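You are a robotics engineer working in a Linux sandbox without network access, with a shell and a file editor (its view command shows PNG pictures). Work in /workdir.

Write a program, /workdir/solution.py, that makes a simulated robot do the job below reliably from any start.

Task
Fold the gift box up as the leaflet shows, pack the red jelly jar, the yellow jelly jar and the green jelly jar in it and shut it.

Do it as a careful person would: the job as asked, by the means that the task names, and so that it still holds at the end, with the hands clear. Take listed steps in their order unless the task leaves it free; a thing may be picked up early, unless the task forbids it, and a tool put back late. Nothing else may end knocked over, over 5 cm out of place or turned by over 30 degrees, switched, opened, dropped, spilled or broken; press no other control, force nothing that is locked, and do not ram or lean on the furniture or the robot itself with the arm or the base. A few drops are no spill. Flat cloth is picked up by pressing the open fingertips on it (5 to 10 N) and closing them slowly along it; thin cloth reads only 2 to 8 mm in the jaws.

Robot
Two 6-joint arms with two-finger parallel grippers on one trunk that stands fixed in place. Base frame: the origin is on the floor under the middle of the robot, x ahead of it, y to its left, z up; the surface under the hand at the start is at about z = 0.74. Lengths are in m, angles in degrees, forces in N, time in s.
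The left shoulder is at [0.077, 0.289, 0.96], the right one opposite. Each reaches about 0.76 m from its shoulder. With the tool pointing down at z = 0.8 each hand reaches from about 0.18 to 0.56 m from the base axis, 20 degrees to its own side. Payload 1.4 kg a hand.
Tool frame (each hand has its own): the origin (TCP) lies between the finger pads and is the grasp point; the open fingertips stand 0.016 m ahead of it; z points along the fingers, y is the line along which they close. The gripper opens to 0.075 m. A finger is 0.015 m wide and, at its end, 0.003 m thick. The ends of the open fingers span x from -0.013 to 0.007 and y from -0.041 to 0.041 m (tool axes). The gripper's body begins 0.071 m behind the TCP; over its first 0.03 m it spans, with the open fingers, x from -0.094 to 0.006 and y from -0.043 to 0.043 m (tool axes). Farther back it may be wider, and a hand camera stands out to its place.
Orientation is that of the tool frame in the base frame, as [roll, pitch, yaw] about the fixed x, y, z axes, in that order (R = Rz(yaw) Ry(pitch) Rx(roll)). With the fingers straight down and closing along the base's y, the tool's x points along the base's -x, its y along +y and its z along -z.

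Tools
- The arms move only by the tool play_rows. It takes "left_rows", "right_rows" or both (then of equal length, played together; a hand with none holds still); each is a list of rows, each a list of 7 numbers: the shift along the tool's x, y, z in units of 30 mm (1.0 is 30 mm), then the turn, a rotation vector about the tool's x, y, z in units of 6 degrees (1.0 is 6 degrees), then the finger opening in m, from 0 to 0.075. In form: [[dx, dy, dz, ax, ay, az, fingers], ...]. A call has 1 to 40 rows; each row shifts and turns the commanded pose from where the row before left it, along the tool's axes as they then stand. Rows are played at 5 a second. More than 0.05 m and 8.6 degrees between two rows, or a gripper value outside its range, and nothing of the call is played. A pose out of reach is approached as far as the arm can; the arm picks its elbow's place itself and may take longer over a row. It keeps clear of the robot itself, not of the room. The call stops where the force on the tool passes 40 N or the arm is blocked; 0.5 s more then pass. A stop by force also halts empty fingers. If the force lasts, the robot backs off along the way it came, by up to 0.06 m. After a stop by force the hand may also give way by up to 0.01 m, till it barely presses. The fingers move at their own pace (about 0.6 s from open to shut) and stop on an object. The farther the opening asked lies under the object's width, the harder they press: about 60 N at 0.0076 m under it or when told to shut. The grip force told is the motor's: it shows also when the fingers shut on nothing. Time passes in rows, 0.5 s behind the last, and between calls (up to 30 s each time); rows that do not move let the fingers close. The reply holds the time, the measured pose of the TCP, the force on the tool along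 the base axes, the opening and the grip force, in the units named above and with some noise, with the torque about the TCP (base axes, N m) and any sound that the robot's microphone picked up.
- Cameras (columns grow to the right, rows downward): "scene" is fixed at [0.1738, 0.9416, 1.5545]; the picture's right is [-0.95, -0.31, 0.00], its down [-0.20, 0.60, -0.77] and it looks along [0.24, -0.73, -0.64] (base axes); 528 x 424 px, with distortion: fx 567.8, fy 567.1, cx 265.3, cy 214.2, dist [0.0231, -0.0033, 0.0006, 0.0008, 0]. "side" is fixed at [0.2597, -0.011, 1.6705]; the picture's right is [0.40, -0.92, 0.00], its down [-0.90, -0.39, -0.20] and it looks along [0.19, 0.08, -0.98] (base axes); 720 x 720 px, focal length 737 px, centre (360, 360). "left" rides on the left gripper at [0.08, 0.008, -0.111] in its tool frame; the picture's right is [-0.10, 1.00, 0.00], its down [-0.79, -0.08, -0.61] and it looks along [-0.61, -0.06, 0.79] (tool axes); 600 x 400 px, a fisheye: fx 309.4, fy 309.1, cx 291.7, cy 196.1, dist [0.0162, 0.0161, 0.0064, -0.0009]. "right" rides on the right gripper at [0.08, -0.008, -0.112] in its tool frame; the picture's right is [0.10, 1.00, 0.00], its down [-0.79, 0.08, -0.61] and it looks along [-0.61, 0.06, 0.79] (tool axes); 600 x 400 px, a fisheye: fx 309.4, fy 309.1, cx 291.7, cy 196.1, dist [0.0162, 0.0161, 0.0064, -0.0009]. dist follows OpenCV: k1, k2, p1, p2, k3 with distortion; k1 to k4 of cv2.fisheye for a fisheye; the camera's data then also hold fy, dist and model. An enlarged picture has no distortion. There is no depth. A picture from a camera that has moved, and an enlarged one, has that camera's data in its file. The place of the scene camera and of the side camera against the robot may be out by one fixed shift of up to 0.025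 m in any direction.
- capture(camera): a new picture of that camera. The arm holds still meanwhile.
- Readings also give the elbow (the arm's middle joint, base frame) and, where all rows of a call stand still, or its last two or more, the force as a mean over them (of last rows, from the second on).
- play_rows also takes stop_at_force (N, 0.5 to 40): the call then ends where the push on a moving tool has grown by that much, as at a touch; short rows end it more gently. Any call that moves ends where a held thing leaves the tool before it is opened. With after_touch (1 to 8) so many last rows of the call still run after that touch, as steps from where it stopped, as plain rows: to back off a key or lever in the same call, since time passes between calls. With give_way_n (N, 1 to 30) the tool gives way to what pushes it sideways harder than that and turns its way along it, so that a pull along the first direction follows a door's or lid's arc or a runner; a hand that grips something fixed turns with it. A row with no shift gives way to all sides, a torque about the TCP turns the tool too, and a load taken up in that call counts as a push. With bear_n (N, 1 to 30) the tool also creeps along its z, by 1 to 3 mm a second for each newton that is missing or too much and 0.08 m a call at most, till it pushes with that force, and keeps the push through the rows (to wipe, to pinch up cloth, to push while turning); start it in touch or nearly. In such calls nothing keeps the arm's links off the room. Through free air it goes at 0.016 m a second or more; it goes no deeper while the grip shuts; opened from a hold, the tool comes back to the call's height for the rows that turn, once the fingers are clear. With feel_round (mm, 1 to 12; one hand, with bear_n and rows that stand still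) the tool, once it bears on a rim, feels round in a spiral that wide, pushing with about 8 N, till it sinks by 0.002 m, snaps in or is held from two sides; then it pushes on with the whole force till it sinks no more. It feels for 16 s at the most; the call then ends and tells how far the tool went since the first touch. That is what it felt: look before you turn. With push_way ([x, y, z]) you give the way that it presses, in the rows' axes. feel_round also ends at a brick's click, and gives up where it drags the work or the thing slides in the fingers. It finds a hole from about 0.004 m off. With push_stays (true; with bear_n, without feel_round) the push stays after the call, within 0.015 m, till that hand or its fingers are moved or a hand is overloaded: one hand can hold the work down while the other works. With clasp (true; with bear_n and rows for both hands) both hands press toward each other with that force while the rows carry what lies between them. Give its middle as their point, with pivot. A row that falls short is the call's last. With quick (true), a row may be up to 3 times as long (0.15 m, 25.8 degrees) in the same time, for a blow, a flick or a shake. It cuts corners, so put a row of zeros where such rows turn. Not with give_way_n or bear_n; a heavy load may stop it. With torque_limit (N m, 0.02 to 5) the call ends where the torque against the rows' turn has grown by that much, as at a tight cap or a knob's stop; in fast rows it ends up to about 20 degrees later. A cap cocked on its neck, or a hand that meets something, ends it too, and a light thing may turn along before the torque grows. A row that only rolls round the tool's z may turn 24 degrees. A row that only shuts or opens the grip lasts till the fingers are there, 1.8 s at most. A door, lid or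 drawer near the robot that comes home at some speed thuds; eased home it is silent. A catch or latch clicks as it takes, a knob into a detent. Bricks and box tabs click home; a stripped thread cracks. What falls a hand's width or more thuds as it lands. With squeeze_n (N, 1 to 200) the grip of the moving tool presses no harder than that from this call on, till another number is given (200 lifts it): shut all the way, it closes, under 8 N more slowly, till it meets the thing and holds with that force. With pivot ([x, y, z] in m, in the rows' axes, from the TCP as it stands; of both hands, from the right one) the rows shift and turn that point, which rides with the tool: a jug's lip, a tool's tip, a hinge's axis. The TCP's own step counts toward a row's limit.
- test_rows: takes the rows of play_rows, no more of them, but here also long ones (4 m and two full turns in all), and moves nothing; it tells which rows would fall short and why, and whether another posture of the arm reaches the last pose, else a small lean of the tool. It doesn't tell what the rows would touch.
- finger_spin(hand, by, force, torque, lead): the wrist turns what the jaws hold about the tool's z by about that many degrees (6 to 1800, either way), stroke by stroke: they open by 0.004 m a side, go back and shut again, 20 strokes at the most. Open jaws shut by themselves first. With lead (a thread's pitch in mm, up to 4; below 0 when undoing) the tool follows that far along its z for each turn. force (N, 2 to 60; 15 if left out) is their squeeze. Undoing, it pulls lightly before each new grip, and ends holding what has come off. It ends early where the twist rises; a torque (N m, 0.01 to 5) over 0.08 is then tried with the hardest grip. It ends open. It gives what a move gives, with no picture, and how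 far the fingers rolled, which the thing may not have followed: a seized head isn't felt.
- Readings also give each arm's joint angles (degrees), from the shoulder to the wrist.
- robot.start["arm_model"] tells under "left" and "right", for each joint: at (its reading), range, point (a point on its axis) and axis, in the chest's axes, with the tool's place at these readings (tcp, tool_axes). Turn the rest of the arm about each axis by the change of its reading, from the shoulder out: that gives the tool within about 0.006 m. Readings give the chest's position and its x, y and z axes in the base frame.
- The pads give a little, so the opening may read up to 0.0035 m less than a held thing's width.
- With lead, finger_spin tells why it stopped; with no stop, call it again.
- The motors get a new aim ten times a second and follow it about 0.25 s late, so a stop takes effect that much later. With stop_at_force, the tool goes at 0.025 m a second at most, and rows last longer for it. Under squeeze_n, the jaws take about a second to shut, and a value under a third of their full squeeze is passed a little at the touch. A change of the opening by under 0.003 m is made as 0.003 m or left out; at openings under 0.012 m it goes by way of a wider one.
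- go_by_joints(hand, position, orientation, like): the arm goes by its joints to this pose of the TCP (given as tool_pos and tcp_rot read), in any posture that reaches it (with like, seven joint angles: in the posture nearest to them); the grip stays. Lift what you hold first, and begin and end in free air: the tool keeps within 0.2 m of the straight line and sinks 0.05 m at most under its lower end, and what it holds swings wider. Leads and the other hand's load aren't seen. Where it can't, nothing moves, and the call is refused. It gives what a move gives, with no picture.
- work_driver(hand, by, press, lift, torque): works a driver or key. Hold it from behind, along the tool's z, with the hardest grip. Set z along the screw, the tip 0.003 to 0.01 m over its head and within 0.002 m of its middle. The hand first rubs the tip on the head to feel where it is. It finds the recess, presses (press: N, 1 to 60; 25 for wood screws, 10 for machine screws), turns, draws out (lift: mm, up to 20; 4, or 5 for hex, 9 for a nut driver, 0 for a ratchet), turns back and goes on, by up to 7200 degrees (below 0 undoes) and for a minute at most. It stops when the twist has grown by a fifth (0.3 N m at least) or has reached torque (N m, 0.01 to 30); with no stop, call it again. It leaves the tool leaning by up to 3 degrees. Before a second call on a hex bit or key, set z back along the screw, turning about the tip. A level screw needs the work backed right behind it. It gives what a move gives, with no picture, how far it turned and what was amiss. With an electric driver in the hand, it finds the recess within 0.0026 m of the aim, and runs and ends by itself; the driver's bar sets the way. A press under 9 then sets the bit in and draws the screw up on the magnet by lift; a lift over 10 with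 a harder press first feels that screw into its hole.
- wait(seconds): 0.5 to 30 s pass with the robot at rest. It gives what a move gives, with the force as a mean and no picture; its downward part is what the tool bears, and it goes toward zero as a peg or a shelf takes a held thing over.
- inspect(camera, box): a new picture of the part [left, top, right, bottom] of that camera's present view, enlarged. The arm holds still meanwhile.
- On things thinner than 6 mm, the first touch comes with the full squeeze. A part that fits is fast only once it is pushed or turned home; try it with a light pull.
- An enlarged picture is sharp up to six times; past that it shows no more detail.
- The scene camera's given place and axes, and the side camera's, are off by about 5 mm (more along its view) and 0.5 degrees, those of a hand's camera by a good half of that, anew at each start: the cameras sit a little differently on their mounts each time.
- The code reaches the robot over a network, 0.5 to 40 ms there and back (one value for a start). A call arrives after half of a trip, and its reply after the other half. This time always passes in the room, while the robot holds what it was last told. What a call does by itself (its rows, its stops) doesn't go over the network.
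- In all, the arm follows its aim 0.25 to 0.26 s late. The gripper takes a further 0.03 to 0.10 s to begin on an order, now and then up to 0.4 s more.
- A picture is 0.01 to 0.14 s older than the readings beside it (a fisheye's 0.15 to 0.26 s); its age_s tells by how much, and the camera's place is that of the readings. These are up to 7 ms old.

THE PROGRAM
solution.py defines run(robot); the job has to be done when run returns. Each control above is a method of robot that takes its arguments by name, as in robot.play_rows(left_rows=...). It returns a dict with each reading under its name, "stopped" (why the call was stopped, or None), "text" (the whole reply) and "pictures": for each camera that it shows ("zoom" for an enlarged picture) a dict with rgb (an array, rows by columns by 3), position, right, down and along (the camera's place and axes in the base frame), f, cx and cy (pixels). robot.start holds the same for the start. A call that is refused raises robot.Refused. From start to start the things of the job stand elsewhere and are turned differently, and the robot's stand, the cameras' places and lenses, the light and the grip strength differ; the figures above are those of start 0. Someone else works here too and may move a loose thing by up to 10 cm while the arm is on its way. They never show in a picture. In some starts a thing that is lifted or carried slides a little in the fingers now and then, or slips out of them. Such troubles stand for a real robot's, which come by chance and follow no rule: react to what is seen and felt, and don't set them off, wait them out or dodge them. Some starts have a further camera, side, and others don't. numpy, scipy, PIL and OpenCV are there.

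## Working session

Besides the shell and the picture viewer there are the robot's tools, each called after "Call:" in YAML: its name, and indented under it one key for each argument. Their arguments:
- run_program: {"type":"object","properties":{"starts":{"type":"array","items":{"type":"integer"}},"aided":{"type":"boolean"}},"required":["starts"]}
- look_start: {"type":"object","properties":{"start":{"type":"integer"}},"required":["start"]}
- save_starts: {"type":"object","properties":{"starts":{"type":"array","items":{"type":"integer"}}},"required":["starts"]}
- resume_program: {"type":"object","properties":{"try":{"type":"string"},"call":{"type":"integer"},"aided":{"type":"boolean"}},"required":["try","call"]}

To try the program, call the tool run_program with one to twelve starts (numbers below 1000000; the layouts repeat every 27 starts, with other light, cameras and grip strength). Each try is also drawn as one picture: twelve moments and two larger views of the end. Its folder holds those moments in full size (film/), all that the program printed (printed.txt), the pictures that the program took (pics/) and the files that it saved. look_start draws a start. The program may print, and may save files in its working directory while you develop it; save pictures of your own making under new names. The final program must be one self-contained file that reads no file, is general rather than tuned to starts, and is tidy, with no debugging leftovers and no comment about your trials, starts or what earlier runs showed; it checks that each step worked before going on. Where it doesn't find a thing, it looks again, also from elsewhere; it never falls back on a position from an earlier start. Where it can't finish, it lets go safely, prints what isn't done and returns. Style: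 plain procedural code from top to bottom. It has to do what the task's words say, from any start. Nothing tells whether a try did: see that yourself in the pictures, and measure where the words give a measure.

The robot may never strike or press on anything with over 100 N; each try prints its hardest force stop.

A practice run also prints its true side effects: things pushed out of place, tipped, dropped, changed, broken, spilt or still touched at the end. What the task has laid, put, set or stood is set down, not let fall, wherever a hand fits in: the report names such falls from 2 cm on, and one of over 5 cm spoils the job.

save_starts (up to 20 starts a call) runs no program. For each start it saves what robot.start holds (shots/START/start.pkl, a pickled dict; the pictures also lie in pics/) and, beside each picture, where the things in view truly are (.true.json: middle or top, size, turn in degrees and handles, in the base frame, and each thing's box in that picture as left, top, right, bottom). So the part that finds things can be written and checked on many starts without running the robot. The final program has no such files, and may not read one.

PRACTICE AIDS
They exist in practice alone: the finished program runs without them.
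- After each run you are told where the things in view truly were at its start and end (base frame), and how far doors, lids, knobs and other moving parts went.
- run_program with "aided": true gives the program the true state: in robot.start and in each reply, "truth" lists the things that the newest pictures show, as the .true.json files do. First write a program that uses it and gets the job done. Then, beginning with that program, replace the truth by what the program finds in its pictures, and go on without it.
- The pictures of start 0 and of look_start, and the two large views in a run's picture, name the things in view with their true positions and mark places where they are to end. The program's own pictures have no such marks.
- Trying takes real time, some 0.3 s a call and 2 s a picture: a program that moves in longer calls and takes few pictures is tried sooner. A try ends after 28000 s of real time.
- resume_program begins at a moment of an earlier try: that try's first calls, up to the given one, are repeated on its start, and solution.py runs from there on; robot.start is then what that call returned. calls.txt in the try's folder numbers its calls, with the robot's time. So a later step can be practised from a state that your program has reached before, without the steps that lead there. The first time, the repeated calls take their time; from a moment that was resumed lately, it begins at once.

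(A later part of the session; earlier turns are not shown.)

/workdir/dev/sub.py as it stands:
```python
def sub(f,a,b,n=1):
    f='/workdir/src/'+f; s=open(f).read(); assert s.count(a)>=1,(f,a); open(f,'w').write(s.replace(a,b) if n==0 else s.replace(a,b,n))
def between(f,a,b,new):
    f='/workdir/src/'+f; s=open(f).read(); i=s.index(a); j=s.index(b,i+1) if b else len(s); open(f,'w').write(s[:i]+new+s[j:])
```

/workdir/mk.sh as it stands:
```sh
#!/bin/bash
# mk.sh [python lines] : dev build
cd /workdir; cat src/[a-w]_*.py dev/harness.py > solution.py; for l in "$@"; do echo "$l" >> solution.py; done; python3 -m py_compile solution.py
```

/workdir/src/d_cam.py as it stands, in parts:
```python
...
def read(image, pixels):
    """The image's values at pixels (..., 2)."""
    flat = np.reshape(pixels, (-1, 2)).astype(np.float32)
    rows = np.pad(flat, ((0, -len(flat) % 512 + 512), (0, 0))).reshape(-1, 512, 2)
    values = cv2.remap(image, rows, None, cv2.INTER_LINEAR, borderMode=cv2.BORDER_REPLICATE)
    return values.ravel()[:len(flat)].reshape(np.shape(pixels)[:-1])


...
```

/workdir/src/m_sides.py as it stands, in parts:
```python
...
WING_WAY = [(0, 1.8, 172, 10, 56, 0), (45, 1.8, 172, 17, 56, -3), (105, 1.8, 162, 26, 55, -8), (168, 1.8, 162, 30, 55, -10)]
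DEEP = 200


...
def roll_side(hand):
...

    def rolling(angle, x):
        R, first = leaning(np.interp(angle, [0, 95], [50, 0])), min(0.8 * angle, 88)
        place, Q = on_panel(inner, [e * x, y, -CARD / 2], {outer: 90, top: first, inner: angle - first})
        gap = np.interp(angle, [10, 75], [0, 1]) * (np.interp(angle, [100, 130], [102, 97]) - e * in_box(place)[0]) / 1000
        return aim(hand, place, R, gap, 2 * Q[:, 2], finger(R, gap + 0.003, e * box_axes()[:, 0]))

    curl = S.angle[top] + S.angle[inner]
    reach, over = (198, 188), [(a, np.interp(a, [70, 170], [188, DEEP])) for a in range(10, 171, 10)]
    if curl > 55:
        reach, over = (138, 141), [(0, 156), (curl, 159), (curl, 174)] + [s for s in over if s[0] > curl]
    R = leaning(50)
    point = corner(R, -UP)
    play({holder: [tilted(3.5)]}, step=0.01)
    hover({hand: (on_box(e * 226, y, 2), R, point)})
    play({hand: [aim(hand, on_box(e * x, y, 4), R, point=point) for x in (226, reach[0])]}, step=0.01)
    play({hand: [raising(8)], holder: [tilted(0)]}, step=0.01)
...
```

```bash
cd /workdir && cat src/w_main.py src/x_dev.py dev/harness.py; ls runs | tail -20
```

```text
# ---------------------------------------------------------------- the job
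EAR_IN = 77
LIFTED = 9


def let_go():
    """Put back a jar that is still held, open both hands and draw them clear."""
    if S.carried and holds_jar(S.carried[0]):
        hand, colour, R = S.carried
        here = np.r_[where(hand, jar_point(R))[0][:2], STANDING]
        play({hand: [at_jar(hand, place, R, 0.08) for place in (here, S.jars[colour])]})
        set_jar_down(hand, colour, S.jars[colour], R)
    for hand in HANDS:
        if where(hand)[0][2] < TABLE + 0.22:
            play({hand: [np.r_[read_joints(hand), S.arm[hand].goal[6]]]})
            grip(hand, max(opening(hand) + 0.012, 0.035), squeeze_n=200)
            withdraw(hand, 0.05)
            play({hand: [aloft(hand)]})


def come_clear():
    """Get both hands back to their parking places, whatever has happened."""
    for _ in range(4):
        try:
            let_go()
            return park(*HANDS)
        except Trouble as trouble:
            print("Drawing back once more, as %s." % trouble)


def take_stock(creases):
    """After a mishap: see anew where the box and a jar that has slipped are, and how the creases at work stand."""
    come_clear()
    locked = [name + MARK[h] for h in HANDS if side_done(h) for name in ("front ear", "back ear", "outer", "top", "inner")]
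    folds = {name: (a, a - 30, max(a, min(a + 30, 100))) for name, a in S.angle.items() if abs(a) > 10 and name not in locked}
    look(0.06, 20, folds | {name: (S.angle[name], -30, 114) for name in creases})
    if S.carried:
        colour, S.carried = S.carried[1], None
        find_jar(colour, S.jars[colour])
        park(*HANDS)


def until(done, step, what, creases=(), tries=4):
    """Do a step that works on some creases, again if need be, till its result is seen."""
    for _ in range(tries):
        if done():
            return
        try:
            step()
        except Trouble as trouble:
            print("Trying again, as %s." % trouble)
            take_stock(creases)
    if not done():
        raise Trouble(what)


def clear_jars():
    until(lambda: next_move() is None, store_jar, "the jars could not be moved aside", tries=16)


def arrange():
    """One step toward the flat blank's lying in front of the robot, lid to the left, with no jar in its way."""
    (turn_blank if blank_near() and not blank_turned() else shift_blank)()
    for colour in filter(in_the_way, COLOURS):
        find_jar(colour, S.jars[colour])
    clear_jars()


def lay_out():
    for colour in COLOURS:
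        find_jar(colour)
    park("right")
    for hand in HANDS:
        feel_table(hand)
    clear_jars()
    look(0.03)
    until(blank_placed, arrange, "the flat box could not be laid out", tries=18)


def prepare_walls():
    """One step toward the blank's lying in its place with room for a fingertip under the tuck and the front wall."""
    if not blank_placed(0.018):
        arrange()
    elif S.angle["tuck"] < LIFTED:
        crimp("left", "tuck", -20, 208.7, 260.2)
    else:
        crimp("left", "front", -48, -51, -108.3)


def raise_walls():
    angle = S.angle
    until(lambda: angle["back"] > 20 or blank_placed(0.018) and min(angle["tuck"], angle["front"]) >= LIFTED, prepare_walls,
          "the walls could not be lifted off the table", ["tuck", "front"], 16)
    until(lambda: angle["back"] > 76, raise_back, "the back wall does not stand", ["back"])
    until(lambda: angle["front"] > 74, raise_front, "the front wall does not stand", ["front"])


def bring_box(place):
    until(lambda: box_at(place), lambda: place_box(place), "the box could not be put straight")


def close_sides():
    for hand in HANDS[::-1]:
        bring_box(EAR_PLACES[hand])
        until(lambda: ears_in(hand), lambda: fold_ears(hand), "the %s ears are not folded in" % hand,
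              [name + MARK[hand] for name in ("front ear", "back ear")])
    until(lambda: S.angle["back"] > 80, straighten_back, "the back wall does not stand")
    for hand in HANDS:
        bring_box(FOLDING_PLACE)
        until(lambda: side_done(hand), lambda: roll_side(hand), "the %s side wall is not locked" % hand,
              [name + MARK[hand] for name in ("outer", "top", "inner")])


def pack():
    until(lambda: S.angle["lid"] < -10, lean_lid_back, "the lid is in the way", ["lid"])
    bring_box(PACKING_PLACE)
    for colour in COLOURS:
        until(lambda: packed(colour), lambda: pack_jar(colour), "the %s jar is not packed" % colour, tries=8)
    look()


def shut():
    for hand in HANDS[::-1]:
        wing = "wing" + MARK[hand]
        until(lambda: S.angle[wing] > 88, lambda: fold_wing(hand), "the %s wing is not folded" % hand, [wing])
    until(lambda: S.angle["tuck"] > 30, bend_tuck, "the tuck is not folded", ["tuck"])
    until(lid_shut, shut_lid, "the lid is not shut", ["lid", "tuck"])


def run(robot):
    wake(robot)
    try:
        get_bearings()
        lay_out()
        raise_walls()
        close_sides()
        pack()
        shut()
        print("The box is folded, packed and shut.")
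    except Trouble as trouble:
        print("Not done: %s." % trouble)
    come_clear()
import pickle, os, glob, time
np.set_printoptions(precision=3,suppress=True,linewidth=170)

# ================================================================ dev harness
import pickle, os, glob, time, sys, traceback
np.set_printoptions(precision=3,suppress=True,linewidth=170)
CFG=SimpleNamespace(log=False,fix=False,trace=False,stop=None,pics=False)
class Wrapped:
    def __init__(s,r,n): s.r=r; s.n=n; s.start=r.start; s.Refused=r.Refused; s.truth=[]
    def __getattr__(s,k):
        f=getattr(s.r,k)
        def g(**kw):
            s.n+=1; out=f(**kw); s.last=out
            if k in('capture','inspect'):
                if 'truth' in out: truth_update(out)
            elif k!='test_rows':
                extra=[l for l in out['text'].split('\n') if not any(l.startswith(k) for k in ('left_','right_','clock','chest','left joints','right joints','stops so far'))]
                if extra: print('   !',s.n,caller(),str(extra)[:260])
            return out
        return g
def caller():
    return '/'.join('%s:%d'%(f.name,f.lineno) for f in traceback.extract_stack() if f.name in globals() and f.name not in('caller','run','until','play','_play','send','staged','move','grip'))[-60:]
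NAMES={'front wall':'front','back wall':'back','lid':'lid','tuck flap':'tuck'}
for a,b in (('right','+'),('left','-')):
    NAMES.update({a+' front ear':'front ear'+b,a+' back ear':'back ear'+b,a+' lid wing':'wing'+b,a+' outer wall':'outer'+b,a+' wall top':'top'+b,a+' inner wall':'inner'+b})
def things(r):
    t=r['truth']
    if isinstance(t,dict): t=t['things']
    return {x['name'].replace('gift box ',''):x for x in t}
def truth_update(r):
    t=things(r); V=S.true
    for k,v in t.items():
        if 'now' in v: V.angle[NAMES[k]]=v['now']; V.when[NAMES[k]]=S.robot.n if hasattr(S,'robot') else 0
        if 'jar' in k:
            c=k.split()[0]; p=np.array(v['centre']); V.jars[c]=p; V.jar_tilt[c]=v.get('tilt')
    if 'gift box' in t:
        b=t['gift box']; c=np.array(b['centre'][:2]); fresh={NAMES[k] for k in t if k in NAMES}
        def chain(n): return [] if PANELS[n][0]=='base' else [PANELS[n][0]]+chain(PANELS[n][0])
        parts=[k for k in t if k in NAMES and 'pivot' in t[k]]
        free=sorted({a for k in parts for a in chain(NAMES[k])}-fresh)
        def f(x):
            Fm=panel_frames({**V.angle,**dict(zip(free,x[3:]))}); out=[x[:2]-c,[(x[2]-b['yaw'])*0.001],(x[3:]-[V.angle[n] for n in free])*2e-5]
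            for k in parts:
                n=NAMES[k]; R,tt=Fm[n]; Q=turn(UP,x[2]); p=Q@(R@[*PANELS[n][1],0]+tt)/1000+[*x[:2],TABLE]; ax=Q@R@[*PANELS[n][2],0]; d=p-t[k]['pivot']
                out.append(d-ax*(d@ax))
            return np.concatenate(out)
        x=least_squares(f,[*c,b['yaw'],*[V.angle[n] for n in free]],x_scale=[.001,.001,1]+[1]*len(free)).x; V.centre=x[:2]; V.yaw=x[2]; V.tilt=b.get('tilt')
        for n,a in zip(free,x[3:]):
            if abs(a-V.angle[n])>2: V.angle[n]=a
            V.when[n]=S.robot.n if hasattr(S,'robot') else 0
def mine(p):
    o,m,a=S.gauge; return np.r_[m+turn(UP,a)[:2,:2]@(p[:2]-o),p[2:]]
def short(k): return k.replace(' ear','E').replace('front','fr').replace('back','bk')
def show(tag):
    V=S.true; old=V.shown; ch={k:v for k,v in V.angle.items() if abs(v-old.get(k,0))>1.9}; old.update(ch)
    return '%s %s | c %s %.1f%s'%(tag,' '.join('%s=%.0f'%(short(k),v) for k,v in ch.items()),np.round(mine(V.centre)*1000),wrap(V.yaw+S.gauge[2]),' TILT %s'%V.tilt if V.tilt else '')
def pack_view(v): return {**{k:x for k,x in v.items() if k not in('rgb','light','warm','pale','card','jar','free')},'mask':cv2.imencode('.png',np.uint8(v['free']))[1],'png':cv2.imencode('.png',v['rgb'])[1]}
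def record(kind,**d):
    S.records=getattr(S,'records',0)+1; V=S.true
    if S.aided and hasattr(S,'gauge'):
        d['true']=dict(centre=mine(V.centre),yaw=V.yaw+S.gauge[2],angle=dict(V.angle),jars={c:mine(p) for c,p in V.jars.items()},jar_tilt=dict(V.jar_tilt),age={k:S.robot.n-n for k,n in V.when.items()})
    pickle.dump(d,open('rec_%03d_%s.pkl'%(S.records,kind),'wb'))
_locate=locate
def locate(views,shift,swing,folds):
    prior=dict(centre=S.centre.copy(),yaw=S.yaw,angle=dict(S.angle)); t0=time.time()
    share=_locate(views,shift,swing,folds); t0=time.time()-t0
    who=[f.name for f in traceback.extract_stack() if f.name in globals() and f.name not in('look','locate')][-1]
    record('box',views=[pack_view(v) for v in views],prior=prior,args=(shift,swing,folds),who=who)
    if S.aided and hasattr(S,'gauge'):
        V=S.true; e=(S.centre-mine(V.centre))*1000; ey=wrap(S.yaw-V.yaw-S.gauge[2]); ea={k:S.angle[k]-v for k,v in V.angle.items() if abs(S.angle[k]-v)>3 and S.robot.n-V.when.get(k,-9)<5}
        print('#%d'%S.records,show(who),'|',' '.join('%s=%.0f'%(short(k),S.angle[k]) for k in folds if S.robot.n-V.when.get(k,-9)>=5),'| err %s %.1f'%(np.round(e,1),ey),' '.join('%s%+.0f'%(short(k),v) for k,v in ea.items()),'sh %.2f'%share,'%.0fs'%t0 if t0>2 else '')
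        if CFG.fix:
            if np.linalg.norm(e)>5 or abs(ey)>2.5: S.centre=mine(V.centre); S.yaw=wrap(V.yaw+S.gauge[2]); print('    FIXED POSE')
            for k,v in V.angle.items():
                if abs(S.angle[k]-v)>7: S.angle[k]=v
    else: print('#%d'%S.records,who,' '.join('%s=%.0f'%(short(k),S.angle[k]) for k in folds),np.round(S.centre*1000),'%.1f sh %.2f'%(S.yaw,share))
    return share
_look=look
def look(*a,**k):
    _look(*a,**k); mark()
    if CFG.stop and CFG.stop(): raise SystemExit
_spot=spot_jar
def spot_jar(view,colour,around,half):
    p=_spot(view,colour,around,half)
    record('jar',views=[pack_view(view)],args=(colour,around,half))
    if S.aided:
        q=mine(S.true.jars[colour]) if colour in S.true.jars else None
        e=None if p is None or q is None else np.round((p-q)[:2]*1000,1)
        if p is None or q is None or np.linalg.norm(e)>(4 if half<0.1 else 8) or S.true.jar_tilt.get(colour): print('#%d'%S.records,'jar',colour,half,'seen',p,'true',q,'err',e,S.true.jar_tilt.get(colour))
    elif p is None: print('#%d'%S.records,'jar',colour,half,'none')
    return p
_play=play
def play(paths,**k):
    _play(paths,**k)
    if CFG.log:
        print('     ',S.robot.n,caller().split('/')[-1],' '.join('%s %s lag%s F%s o%.1f'%(h[0],np.round(in_box(where(h)[0])),np.round((where(h)[0]-goal_pose(h)[0])@box_axes()*1000),np.round(force(h)),opening(h)*1000) for h in paths))
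    if CFG.trace and S.aided:
        cam=CFG.trace if isinstance(CFG.trace,str) else 'scene'; c=S.fixed[cam]; (u,v),z=project(c,on_box(*getattr(CFG,"at",(0,0,50)))); h=getattr(CFG,"half",0.24)*c['f']/z; H,W=c['size']
        r=S.robot.inspect(camera=cam,box=[int(np.clip(a,0,m)) for a,m in ((u-h,W),(v-h,H),(u+h,W),(v+h,H))])
        tag=caller().split('/')[-2:]; 
        if CFG.pics: save(tag[-1].replace(':','_'),r['pictures']['zoom']['rgb'])
        print('     ',show('/'.join(tag)),' '.join('%s F%s o%.1f'%(h[0],np.round(force(h)),opening(h)*1000) for h in paths))
def save(name,rgb):
    S.shot=getattr(S,'shot',0)+1; cv2.imwrite('v%02d_%s.jpg'%(S.shot,name),rgb[...,::-1])
def fingerprint(r): return '%.1f_'%r['clock']+'_'.join('%.1f'%(v*1000) for h in HANDS for v in r[h+'_tool_pos'])
def mark():
    d={k:v for k,v in vars(S).items() if k not in('robot','shot')}
    d['n']=S.robot.n; d['reading']={k:v for k,v in S.reading.items() if k not in('pictures','truth')}
    key='%s_%d'%(os.path.basename(os.getcwd()),S.robot.n)
    pickle.dump(d,open('/workdir/state/%s.pkl'%key,'wb'))
    open('/workdir/state/index.txt','a').write('%s %s %s\n'%(key,fingerprint(S.reading),S.robot.n))
    print('      @%d t%.0f'%(S.robot.n,S.reading['clock']))
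STAGES=['get_bearings','lay_out','raise_walls','close_sides','pack','shut']
def begin(robot):
    if robot.start.get('clock',0)>0.5:
        me=np.array([float(v) for v in fingerprint(robot.start).split('_')])
        rows=[l.split() for l in open('/workdir/state/index.txt')][::-1]
        key,fp,n=min(rows,key=lambda r:np.abs(np.array([float(v) for v in r[1].split('_')])-me).sum())
        vars(S).update(pickle.load(open('/workdir/state/%s.pkl'%key,'rb'))); S.robot=Wrapped(robot,S.n); S.reading=robot.start; [vars(a).setdefault('sure',True) for a in S.arm.values()]
        print('resumed',key,fp,fingerprint(robot.start)); S.aided=S.aided and 'truth' in robot.start; return
    S.stage=0; S.aided='truth' in robot.start
    S.true=SimpleNamespace(angle=dict.fromkeys(PANELS,0.0),jars={},jar_tilt={},shown={},when={})
    if S.aided: truth_update(robot.start)
    S.fixed={k:{**{a:b for a,b in c.items() if a!='rgb'},'size':c['rgb'].shape[:2]} for k,c in robot.start['pictures'].items() if k not in HANDS}
    wake(Wrapped(robot,0))
_align=align_camera
def align_camera(view,shift,swing):
    out=_align(view,shift,swing)
    if 'q' in view:
        S.cal=getattr(S,'cal',0)+1; S.shares=getattr(S,'shares',[])+[round(out[2],2)]
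        pickle.dump(dict(views=[pack_view(view)],prior=dict(centre=S.centre,yaw=S.yaw,angle=dict(S.angle)),args=(shift,swing),arm=S.arm),open('cal_%03d.pkl'%S.cal,'wb'))
    return out
_calibrate=calibrate
def calibrate(hand):
    S.shares=[]; ok=_calibrate(hand); a=S.arm[hand]
    print(hand,ok,np.round(np.degrees(a.offset),1),np.round(a.shift*1000),np.round(a.mount[:3]*1000),getattr(a,'count',0),'%.2f'%getattr(a,'misfit',0),np.sort(S.shares)[:4]); return ok
_fit_arm=fit_arm
def fit_arm(arm,touches=()):
    def errs(): return np.round([((forward(arm,q+arm.offset)[0]+arm.shift+forward(arm,q+arm.offset)[1]@pt)[2]-z)*1000 for q,pt,z in touches],1)
    e0=errs(); arm.misfit=_fit_arm(arm,touches); arm.count=len(arm.sightings)
    if touches: print('touch',e0,'->',errs(),'%.2f'%arm.misfit)
    return arm.misfit
_land=land
def land(hand,place,R,point=TIP):
    p=_land(hand,place,R,point); e=(p[2]-place[2])*1000
    if abs(e)>2.8: print('land',hand,'%.1f'%e)
    return p
def run(robot):
    t0=time.time(); begin(robot)
    try:
        while S.stage<len(STAGES):
            globals()[STAGES[S.stage]]()
            if S.stage==0:
                if S.aided: S.gauge=(S.true.centre.copy(),S.centre.copy(),wrap(S.yaw-S.true.yaw)); print('gauge',np.round((S.centre-S.true.centre)*1000,1),'%.2f'%S.gauge[2])
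            S.stage+=1; mark()
            if CFG.stop and CFG.stop(): return
        print('DONE')
    except Trouble as trouble:
        print('NOT DONE:',trouble,[f.name for f in traceback.extract_tb(sys.exc_info()[2])][-5:])
    except SystemExit: return
    come_clear()
    if S.aided: print(' '.join('%s=%.0f'%(short(k),v) for k,v in S.true.angle.items() if k!='base'))
    print('cpu %.0f real %.0f'%(time.process_time(),time.time()-t0)); print(' '*2100)
def after(name): return lambda: name in [f.name for f in traceback.extract_stack()]
100_start10
100_start6
100_start7
101_start10
102_start10
103_start10
104_start1
104_start10
104_start5
104_start6
104_start7
105_start7
106_start7
107_start7
108_start7
109_start1
109_start10
109_start5
109_start6
110_start1
```

```bash
cd /workdir && python3 - <<'E'
exec(open('/workdir/dev/sub.py').read())
sub('m_sides.py','DEEP = 200\n','')
sub('m_sides.py','[188, DEEP]','[188, 200]')
E
./mk.sh && cat src/d_cam.py src/e_edges.py src/f_track.py
```

```text
# ---------------------------------------------------------------- cameras
SIGHT = np.array([-0.37, 0, 0.93])
FINGER = [(16, -6, 3), (-12, -33, 10), (-42, -62, 21), (-66, -95, 28)]


def project(cam, P):
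    """Pixels of the points P (..., 3), and their depth."""
    d = np.asarray(P) - cam["position"]
    x, y, z = d @ cam["right"], d @ cam["down"], d @ cam["along"]
    if cam.get("model") == "fisheye":
        r = np.hypot(x, y) + 1e-12
        t = np.arctan2(r, z)
        k = cam["dist"]
        s = t * (1 + t**2 * (k[0] + t**2 * (k[1] + t**2 * (k[2] + t**2 * k[3])))) / r
        x, y = x * s, y * s
    else:
        x, y = x / np.maximum(z, 1e-3), y / np.maximum(z, 1e-3)
        if cam.get("model") == "radial":
            k = cam["dist"]
            r2 = np.minimum(x * x + y * y, 1.5)
            s = 1 + r2 * (k[0] + r2 * (k[1] + r2 * k[4]))
            x, y = (x * s + 2 * k[2] * x * y + k[3] * (r2 + 2 * x * x),
                    y * s + 2 * k[3] * x * y + k[2] * (r2 + 2 * y * y))
    return np.stack([cam["cx"] + cam["f"] * x, cam["cy"] + cam.get("fy", cam["f"]) * y], -1), z


def camera_axes(cam):
    return np.stack([cam["right"], cam["down"], cam["along"]], 1)


def placed(cam, position, axes):
    return {**cam, "position": position, "right": axes[:, 0], "down": axes[:, 1], "along": axes[:, 2]}


def nudged(cam, x):
    """The camera shifted by x[:3] and turned by x[3:]."""
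    return placed(cam, cam["position"] + x[:3], rotmat(x[3:6]) @ camera_axes(cam))


def wrist_camera(arm, q, seat, offset, shift, mount):
    """Place and axes of a wrist camera for the joint readings q and a calibration."""
    p, R = forward(arm, q + offset)[:2]
    return p + shift + R @ (seat[0] + mount[:3]), R @ rotmat(mount[3:]) @ seat[1]


def develop(cam):
    """Add to a picture its brightness and its two colour ratios, as logarithms, the table being about neutral."""
    logs = np.log(cv2.GaussianBlur(cam["rgb"].astype(np.float32), (0, 0), 0.8) + 4)
    light = logs.mean(2)
    ratios = cv2.GaussianBlur(logs[..., :2] - logs[..., 1:], (0, 0), 0.7)
    ratios -= np.median(ratios[light > np.median(light)], axis=0)
    return {"free": np.pad(np.ones_like(light)[5:-5, 5:-5], 5), **cam, "light": light, "warm": ratios[..., 0], "pale": ratios[..., 1],
            "card": np.minimum(ratios[..., 0] + 0.5 * ratios[..., 1], 0.5)}


def read(image, pixels):
    """The image's values at pixels (..., 2)."""
    flat = np.reshape(pixels, (-1, 2)).astype(np.float32)
    rows = np.pad(flat, ((0, -len(flat) % 512 + 512), (0, 0))).reshape(-1, 512, 2)
    values = cv2.remap(image, rows, None, cv2.INTER_LINEAR, borderMode=cv2.BORDER_REPLICATE)
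    return values.ravel()[:len(flat)].reshape(np.shape(pixels)[:-1])


def in_picture(view, pixels, depth):
    return (depth > 0.03) & (read(view["free"], pixels) > 0.5)


def free_of_gripper(cam, p, R, gap):
    """The part of a wrist picture that the hand's own fingers and body leave free."""
    hidden = np.zeros(cam["rgb"].shape[:2], np.float32)
    for side in (1, -1):
        rings = [[(x, side * (gap * 500 + y), z) for x in (back, 7) for y in (0, wide)] for z, back, wide in FINGER]
        for part in [a + b for a, b in zip(rings, rings[1:])]:
            pixels = project(cam, p + np.array(part) @ R.T / 1000)[0]
            cv2.fillConvexPoly(hidden, cv2.convexHull(np.int32(pixels)), 1)
    hidden[int(project(cam, p + R @ [0.007, 0, -0.06])[0][1]):] = 1
    return np.pad(1 - cv2.dilate(hidden, np.ones((9, 9)))[5:-5, 5:-5], 5)


def wrist_view(hand):
    """A picture of a wrist camera, placed by the calibration."""
    arm = S.arm[hand]
    cam = S.robot.capture(camera=hand)["pictures"][hand]
    p, R = read_pose(hand)
    seat = R.T @ (cam["position"] - p), R.T @ camera_axes(cam)
    q, free = read_joints(hand), free_of_gripper(cam, p, R, opening(hand))
    cam = placed(cam, *wrist_camera(arm, q, seat, arm.offset, arm.shift, arm.mount))
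    return develop({**cam, "q": q, "seat": seat, "free": free})


def viewpoint(hand, target, toward, tilt, distance, gap=0.0):
    """Waypoint from which the wrist camera sees a place over the fingers, looking toward a bearing."""
    R = lean(toward, tilt, toward)
    return via(hand, target - distance * R @ SIGHT, R, gap, point=LENS)

# ---------------------------------------------------------------- fitting a model's edges to pictures
def across(view, points, tangents):
    """Pixels of points on edges, the picture's directions across these edges, and which of them are in the picture."""
    pixels, depth = project(view, points)
    along = project(view, points + 0.001 * tangents)[0] - pixels
    along /= np.linalg.norm(along, axis=-1, keepdims=True) + 1e-9
    return pixels, along[..., ::-1] * [-1, 1], in_picture(view, pixels, depth)


def profile(image, pixels, normals, offsets):
    """The image's values at offsets across each edge, smoothed along it."""
    spots = pixels[:, None] + normals[:, None] * offsets[:, None]
    along = normals[:, None, ::-1] * [2, -2]
    return (read(image, spots - along) + read(image, spots) + read(image, spots + along)) / 3


def evidence(view, channel, pixels, normals, sides, reach):
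    """How much the picture looks like the edges (0 to 1), at offsets up to reach across them.

    An edge with a side has the thing's colour on that side alone; any other has it on both."""
    offsets = np.arange(-reach - 2, reach + 2.5)
    colour = profile(view[channel], pixels, normals, offsets)
    light = profile(view["light"], pixels, normals, offsets)
    step, shade = colour[:, 3:-1] - colour[:, 1:-3], np.abs(light[:, 3:-1] - light[:, 1:-3])
    rim = np.clip(sides[:, None] * step / 0.08 + shade / 0.3, 0, None)
    fold = (shade / 0.1 + np.abs(step) / 0.12) * np.clip(np.minimum(colour[:, 4:], colour[:, :-4]) / 0.06, 0, 1)
    strength = np.where(sides[:, None] == 0, fold, rim)
    padded = np.pad(strength, ((0, 0), (2, 2)), "edge")
    peak = strength / (np.max([padded[:, k:k + 2 * reach + 1] for k in range(5)], 0) + 1e-6)
    return offsets[2:-2], peak**4 * strength**3 / (strength**3 + 0.25)


def snap(edges_at, spread, channel="card", reach=10, play_px=1.5):
    """The numbers x, expected within spread of zero, that lay a model's edges on those of the pictures.

    edges_at(x) lists for each view (view, a function from x to the visible edge points, their tangents, their sides).
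    Each picture may also shift by about play_px. Gives x, its precision and the share of the edges that was found."""
    count, sets = len(spread), edges_at(np.zeros(len(spread)))
    spread = np.r_[spread, [play_px] * 2 * len(sets)]
    x = np.zeros(len(spread))
    for reach, blurs in ((reach, (reach / 2, reach / 3, reach / 5)), (4, (2, 1.3, 0.9))):
        slopes, weights = [], []
        for k, (view, points_at, tangents, sides) in enumerate(sets):
            pixels, normals, seen = across(view, points_at(x[:count]), tangents)
            slope = np.zeros((len(pixels), len(x)))
            for i, dx in enumerate(np.diag(spread[:count] / 100)):
                slope[:, i] = ((project(view, points_at(x[:count] + dx))[0] - pixels) * normals).sum(1) / dx[i]
            own = slice(count + 2 * k, count + 2 * k + 2)
            slope[:, own] = normals
            offsets, weight = evidence(view, channel, (pixels + x[own])[seen], normals[seen], sides[seen], reach)
            slopes.append(slope[seen])
            weights.append(weight)
        slope, weight, dx = np.vstack(slopes), np.vstack(weights), np.zeros(len(x))
        for blur in np.repeat(blurs, 4):
            near = weight * np.exp(-0.5 * ((offsets - (slope @ dx)[:, None]) / blur) ** 2)
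            trust = near.sum(1) / (near.sum(1) + 0.25) / (4 * blur**2)
            precision = slope.T @ (slope * trust[:, None]) + np.diag(spread**-2)
            dx = np.linalg.solve(precision, slope.T @ (trust * (near @ offsets) / (near.sum(1) + 1e-9)) - x / spread**2)
        x += dx
        if reach > 4:
            sets = edges_at(x[:count])
    return x[:count], precision[:count, :count], near.max(1).sum() / max(len(near), 20)


def contrast(view, channel, points, tangents, sides, shifts, width):
    """For each shift of an outline: how much more colour lies just inside it than just outside."""
    normals = across(view, points + shifts.mean(0), tangents)[1] * sides[:, None]
    pixels, depth = project(view, points + shifts[:, None])
    image = cv2.blur(view[channel], (width, width))
    step = read(image, pixels + width * normals) - read(image, pixels - width * normals)
    return (np.clip(step, -0.15, 0.15) * in_picture(view, pixels, depth)).sum(1)


def grid(half_x, half_y, step):
    """Level shifts that fill a rectangle."""
    x, y = np.meshgrid(*(np.arange(-int(half / step), int(half / step) + 1) * step for half in (half_x, half_y)))
    return np.stack([x.ravel(), y.ravel(), np.zeros(x.size)], 1)

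# ---------------------------------------------------------------- seeing the box
def make_edges(step=5.0):
    """Points along all edges and creases (panel, x, y, direction), and the lines that bound each panel."""
    points, fences = [], []
    for index, (_, crease, axis, outline) in enumerate(PANELS.values()):
        corners, fence = np.array(outline), []
        for a, b in zip(corners, np.roll(corners, -1, 0)):
            length = np.linalg.norm(b - a)
            along = (b - a) / length
            out = along[::-1] * [1, -1]
            out *= np.sign(out @ (a - corners.mean(0)))
            fence.append([*out, out @ a + 0.7])
            if crease is None or abs(((a + b) / 2 - crease) @ np.abs(axis[::-1])) > 1:
                count = max(1, round(length / step))
                points += [[index, *(a + (b - a) * (i + 0.5) / count), *along] for i in range(count)]
        fences.append(np.array(fence))
    return np.array(points), fences


EDGES, FENCES = make_edges()


def box_frames(centre, yaw, angles):
    """The axes and origins (m, robot's frame) of all panels."""
    axes, origins = map(np.array, zip(*panel_frames(angles).values()))
    return turn(UP, yaw) @ axes, origins @ turn(UP, yaw).T / 1000 + [*centre, TABLE]


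def edge_points(frames, edges):
    axes, origins = (f[edges[:, 0].astype(int)] for f in frames)
    return origins + (axes[:, :, 0] * edges[:, 1:2] + axes[:, :, 1] * edges[:, 2:3]) / 1000


def first_hit(frames, eye, points):
    """For the rays from the eye through the points: the first panel met (-1: none) and at what share of the way."""
    panel, share = np.full(len(points), -1), np.full(len(points), np.inf)
    for index, (axes, origin, fence) in enumerate(zip(*frames, FENCES)):
        start, rays = (eye - origin) @ axes * 1000, (points - eye) @ axes * 1000
        way = -start[2] / (rays[:, 2] + 1e-9)
        hit = (fence[:, :2] @ (start[:2] + way[:, None] * rays[:, :2]).T < fence[:, 2:]).all(0) & (way > 0) & (way < share)
        panel[hit], share[hit] = index, way[hit]
    return panel, share


def visible_edges(view, frames, edges=EDGES):
    """The edge points that a view shows, their tangents, and on which side the card is (0: on both)."""
    eye, points, normals = view["position"], edge_points(frames, edges), frames[0][:, :, 2]
    axes = frames[0][edges[:, 0].astype(int)]
    tangents = axes[:, :, 0] * edges[:, 3:4] + axes[:, :, 1] * edges[:, 4:5]
    panel, share = first_hit(frames, eye, points)
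    aside = np.cross(points - eye, tangents)
    size = np.linalg.norm(aside, axis=1)
    keep = (share > 1) | (np.abs(((points - frames[1][panel]) * normals[panel]).sum(1)) < 0.0013)
    keep &= size > 0.3 * np.linalg.norm(points - eye, axis=1)
    edges, points, tangents, aside = edges[keep], points[keep], tangents[keep], aside[keep] / size[keep, None]
    (a, b), shares = np.reshape(first_hit(frames, eye, np.vstack([points + 0.0025 * aside, points - 0.0025 * aside])), (2, 2, -1))
    a, b = a.astype(int), b.astype(int)
    sides = (a >= 0) * 1.0 - (b >= 0)
    apart = np.abs(((frames[1][a] - frames[1][b]) * normals[a]).sum(1)) > 0.008
    keep = (sides != 0) | (a >= 0) & (apart | (np.abs((normals[a] * normals[b]).sum(1)) < 0.87))
    return edges[keep], tangents[keep], sides[keep]


def search_pose(views, half_x, half_y, swing):
    """Put the box where its outline stands out best, within a rectangle and a turn of where it is thought to be."""
    step = max(0.004, max(half_x, half_y) / 16)
    shifts, best = grid(half_x, half_y, step), (-np.inf,)
    for yaw in S.yaw + np.linspace(-swing, swing, 1 + 2 * round(swing / (500 * step))):
        frames, score = box_frames(S.centre, yaw, S.angle), 0
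        for view in views:
            edges, tangents, sides = visible_edges(view, frames, EDGES[::3])
            rim = sides != 0
            width = max(2, round(step * view["f"] / np.linalg.norm(view["position"] - on_box(0, 0))))
            score += contrast(view, "card", edge_points(frames, edges[rim]), tangents[rim], sides[rim], shifts, width)
        best = max(best, (score.max(), yaw, score.argmax()))
    S.centre, S.yaw = S.centre + shifts[best[2], :2], wrap(best[1])
    if step > 0.006:
        search_pose(views, 1.5 * step, 1.5 * step, 750 * step)


def fit_box(views, folds=()):
    """Refine the box's place and the named crease angles."""
    def frames_at(x):
        return box_frames(S.centre + x[:2], S.yaw + x[2], {**S.angle, **{n: S.angle[n] + a for n, a in zip(folds, x[3:])}})

    def edges_at(x):
        found = [(view, *visible_edges(view, frames_at(x))) for view in views]
        return [(view, lambda x, e=edges: edge_points(frames_at(x), e), *rest) for view, edges, *rest in found]

    x = snap(edges_at, np.r_[0.006, 0.006, 3, [4] * len(folds)])[0]
    S.centre, S.yaw = S.centre + x[:2], wrap(S.yaw + x[2])
    S.angle.update({n: S.angle[n] + a for n, a in zip(folds, x[3:])})


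def support(views, angles):
    """For each edge point in view of the box with these crease angles: how well it is borne out, if it is on the
    outline, and its weight, which it shares with the points that crowd it in the picture."""
    frames, found, rim, weight = box_frames(S.centre, S.yaw, angles), [], [], []
    for view in views:
        edges, tangents, sides = visible_edges(view, frames)
        pixels, normals, seen = across(view, edge_points(frames, edges), tangents)
        offsets, strength = evidence(view, "card", pixels[seen], normals[seen], sides[seen], 4)
        found.append((strength * np.exp(-(offsets / 4) ** 2)).max(1))
        rim.append(sides[seen] != 0)
        weight.append(1 / np.exp(-cdist(pixels[seen], pixels[seen], "sqeuclidean") / 30).sum(1))
    return np.concatenate(found), np.concatenate(rim), np.concatenate(weight)


def agreement(views, angles):
    found, rim, weight = support(views, angles)
    return weight @ (found - np.where(rim, 0.45, 0.25))


def outline_share(views):
    """The share of the box's outline that the views bear out."""
    found, rim, _ = support(views, S.angle)
    return (found[rim] > 0.35).sum() / max(rim.sum(), 100)


def track(views, shift, swing, folds):
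    """Find the box in the views. folds gives for each crease that may have changed (expected, lowest, highest)."""
    S.angle.update({name: expected for name, (expected, _, _) in folds.items()})
    search_pose(views, shift, shift, swing)
    fit_box(views)
    for name in (n for n in PANELS if n in folds):
        expected, lowest, highest = folds[name]
        S.angle[name] = max(np.arange(lowest, highest + 1, 3.0),
                            key=lambda a: agreement(views, {**S.angle, name: a}) - min(abs(a - expected) / 25, 1))
    fit_box(views, list(folds))
    return outline_share(views)


def nearby(*names, by=12):
    return {n: (S.angle[n], S.angle[n] - by, S.angle[n] + by) for n in names}


def box_state():
    return S.centre, S.yaw, dict(S.angle)


def set_box(state):
    S.centre, S.yaw = state[:2]
    S.angle.update(state[2])


def locate(views, shift, swing, folds):
    """Find the box where a step should have left it, or else wherever and however it is; gives the share seen."""
    before, results = box_state(), []
    loose = {**nearby(*(n for n in ("front", "back", "lid", "tuck") if S.angle["back"] > 20), by=24), **folds}
    between = [{n: (S.angle[n] + t * (a - S.angle[n]), low, high) for n, (a, low, high) in loose.items()}
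               for t in (1, 0.5, 0)]
    for search in [(shift, swing, folds)] + [(0.12, 45, guess) for guess in between] + [(0.25, 180, loose)]:
        set_box(before)
        results.append((track(views, *search), box_state()))
        if results[-1][0] > 0.85:
            break
    share, state = max(results, key=lambda result: result[0])
    set_box(state if share > 0.4 else before)
    return share


def watch(toward=60):
    """Take both hands out to where their cameras see the box from either side."""
    target = np.array([*np.clip(on_box(0, 25)[:2], [0.38, -0.05], [0.48, 0.15]), TABLE + 0.04])
    play({h: [aloft(h), viewpoint(h, target, -SIDE[h] * toward, 25, 0.4, WIDE)] for h in HANDS},
         step=0.04, hold=SETTLE, squeeze_n=200)
    views = [wrist_view(h) for h in HANDS]
    park(*HANDS)
    return views


def look(shift=0.015, swing=6, folds={}):
    """See where the box is and how it is folded; if it isn't made out, look again from elsewhere."""
    for toward in (60, 40, 80):
        if locate(watch(toward), shift, swing, folds) > 0.65:
            return
    raise Trouble("the box cannot be made out")
```

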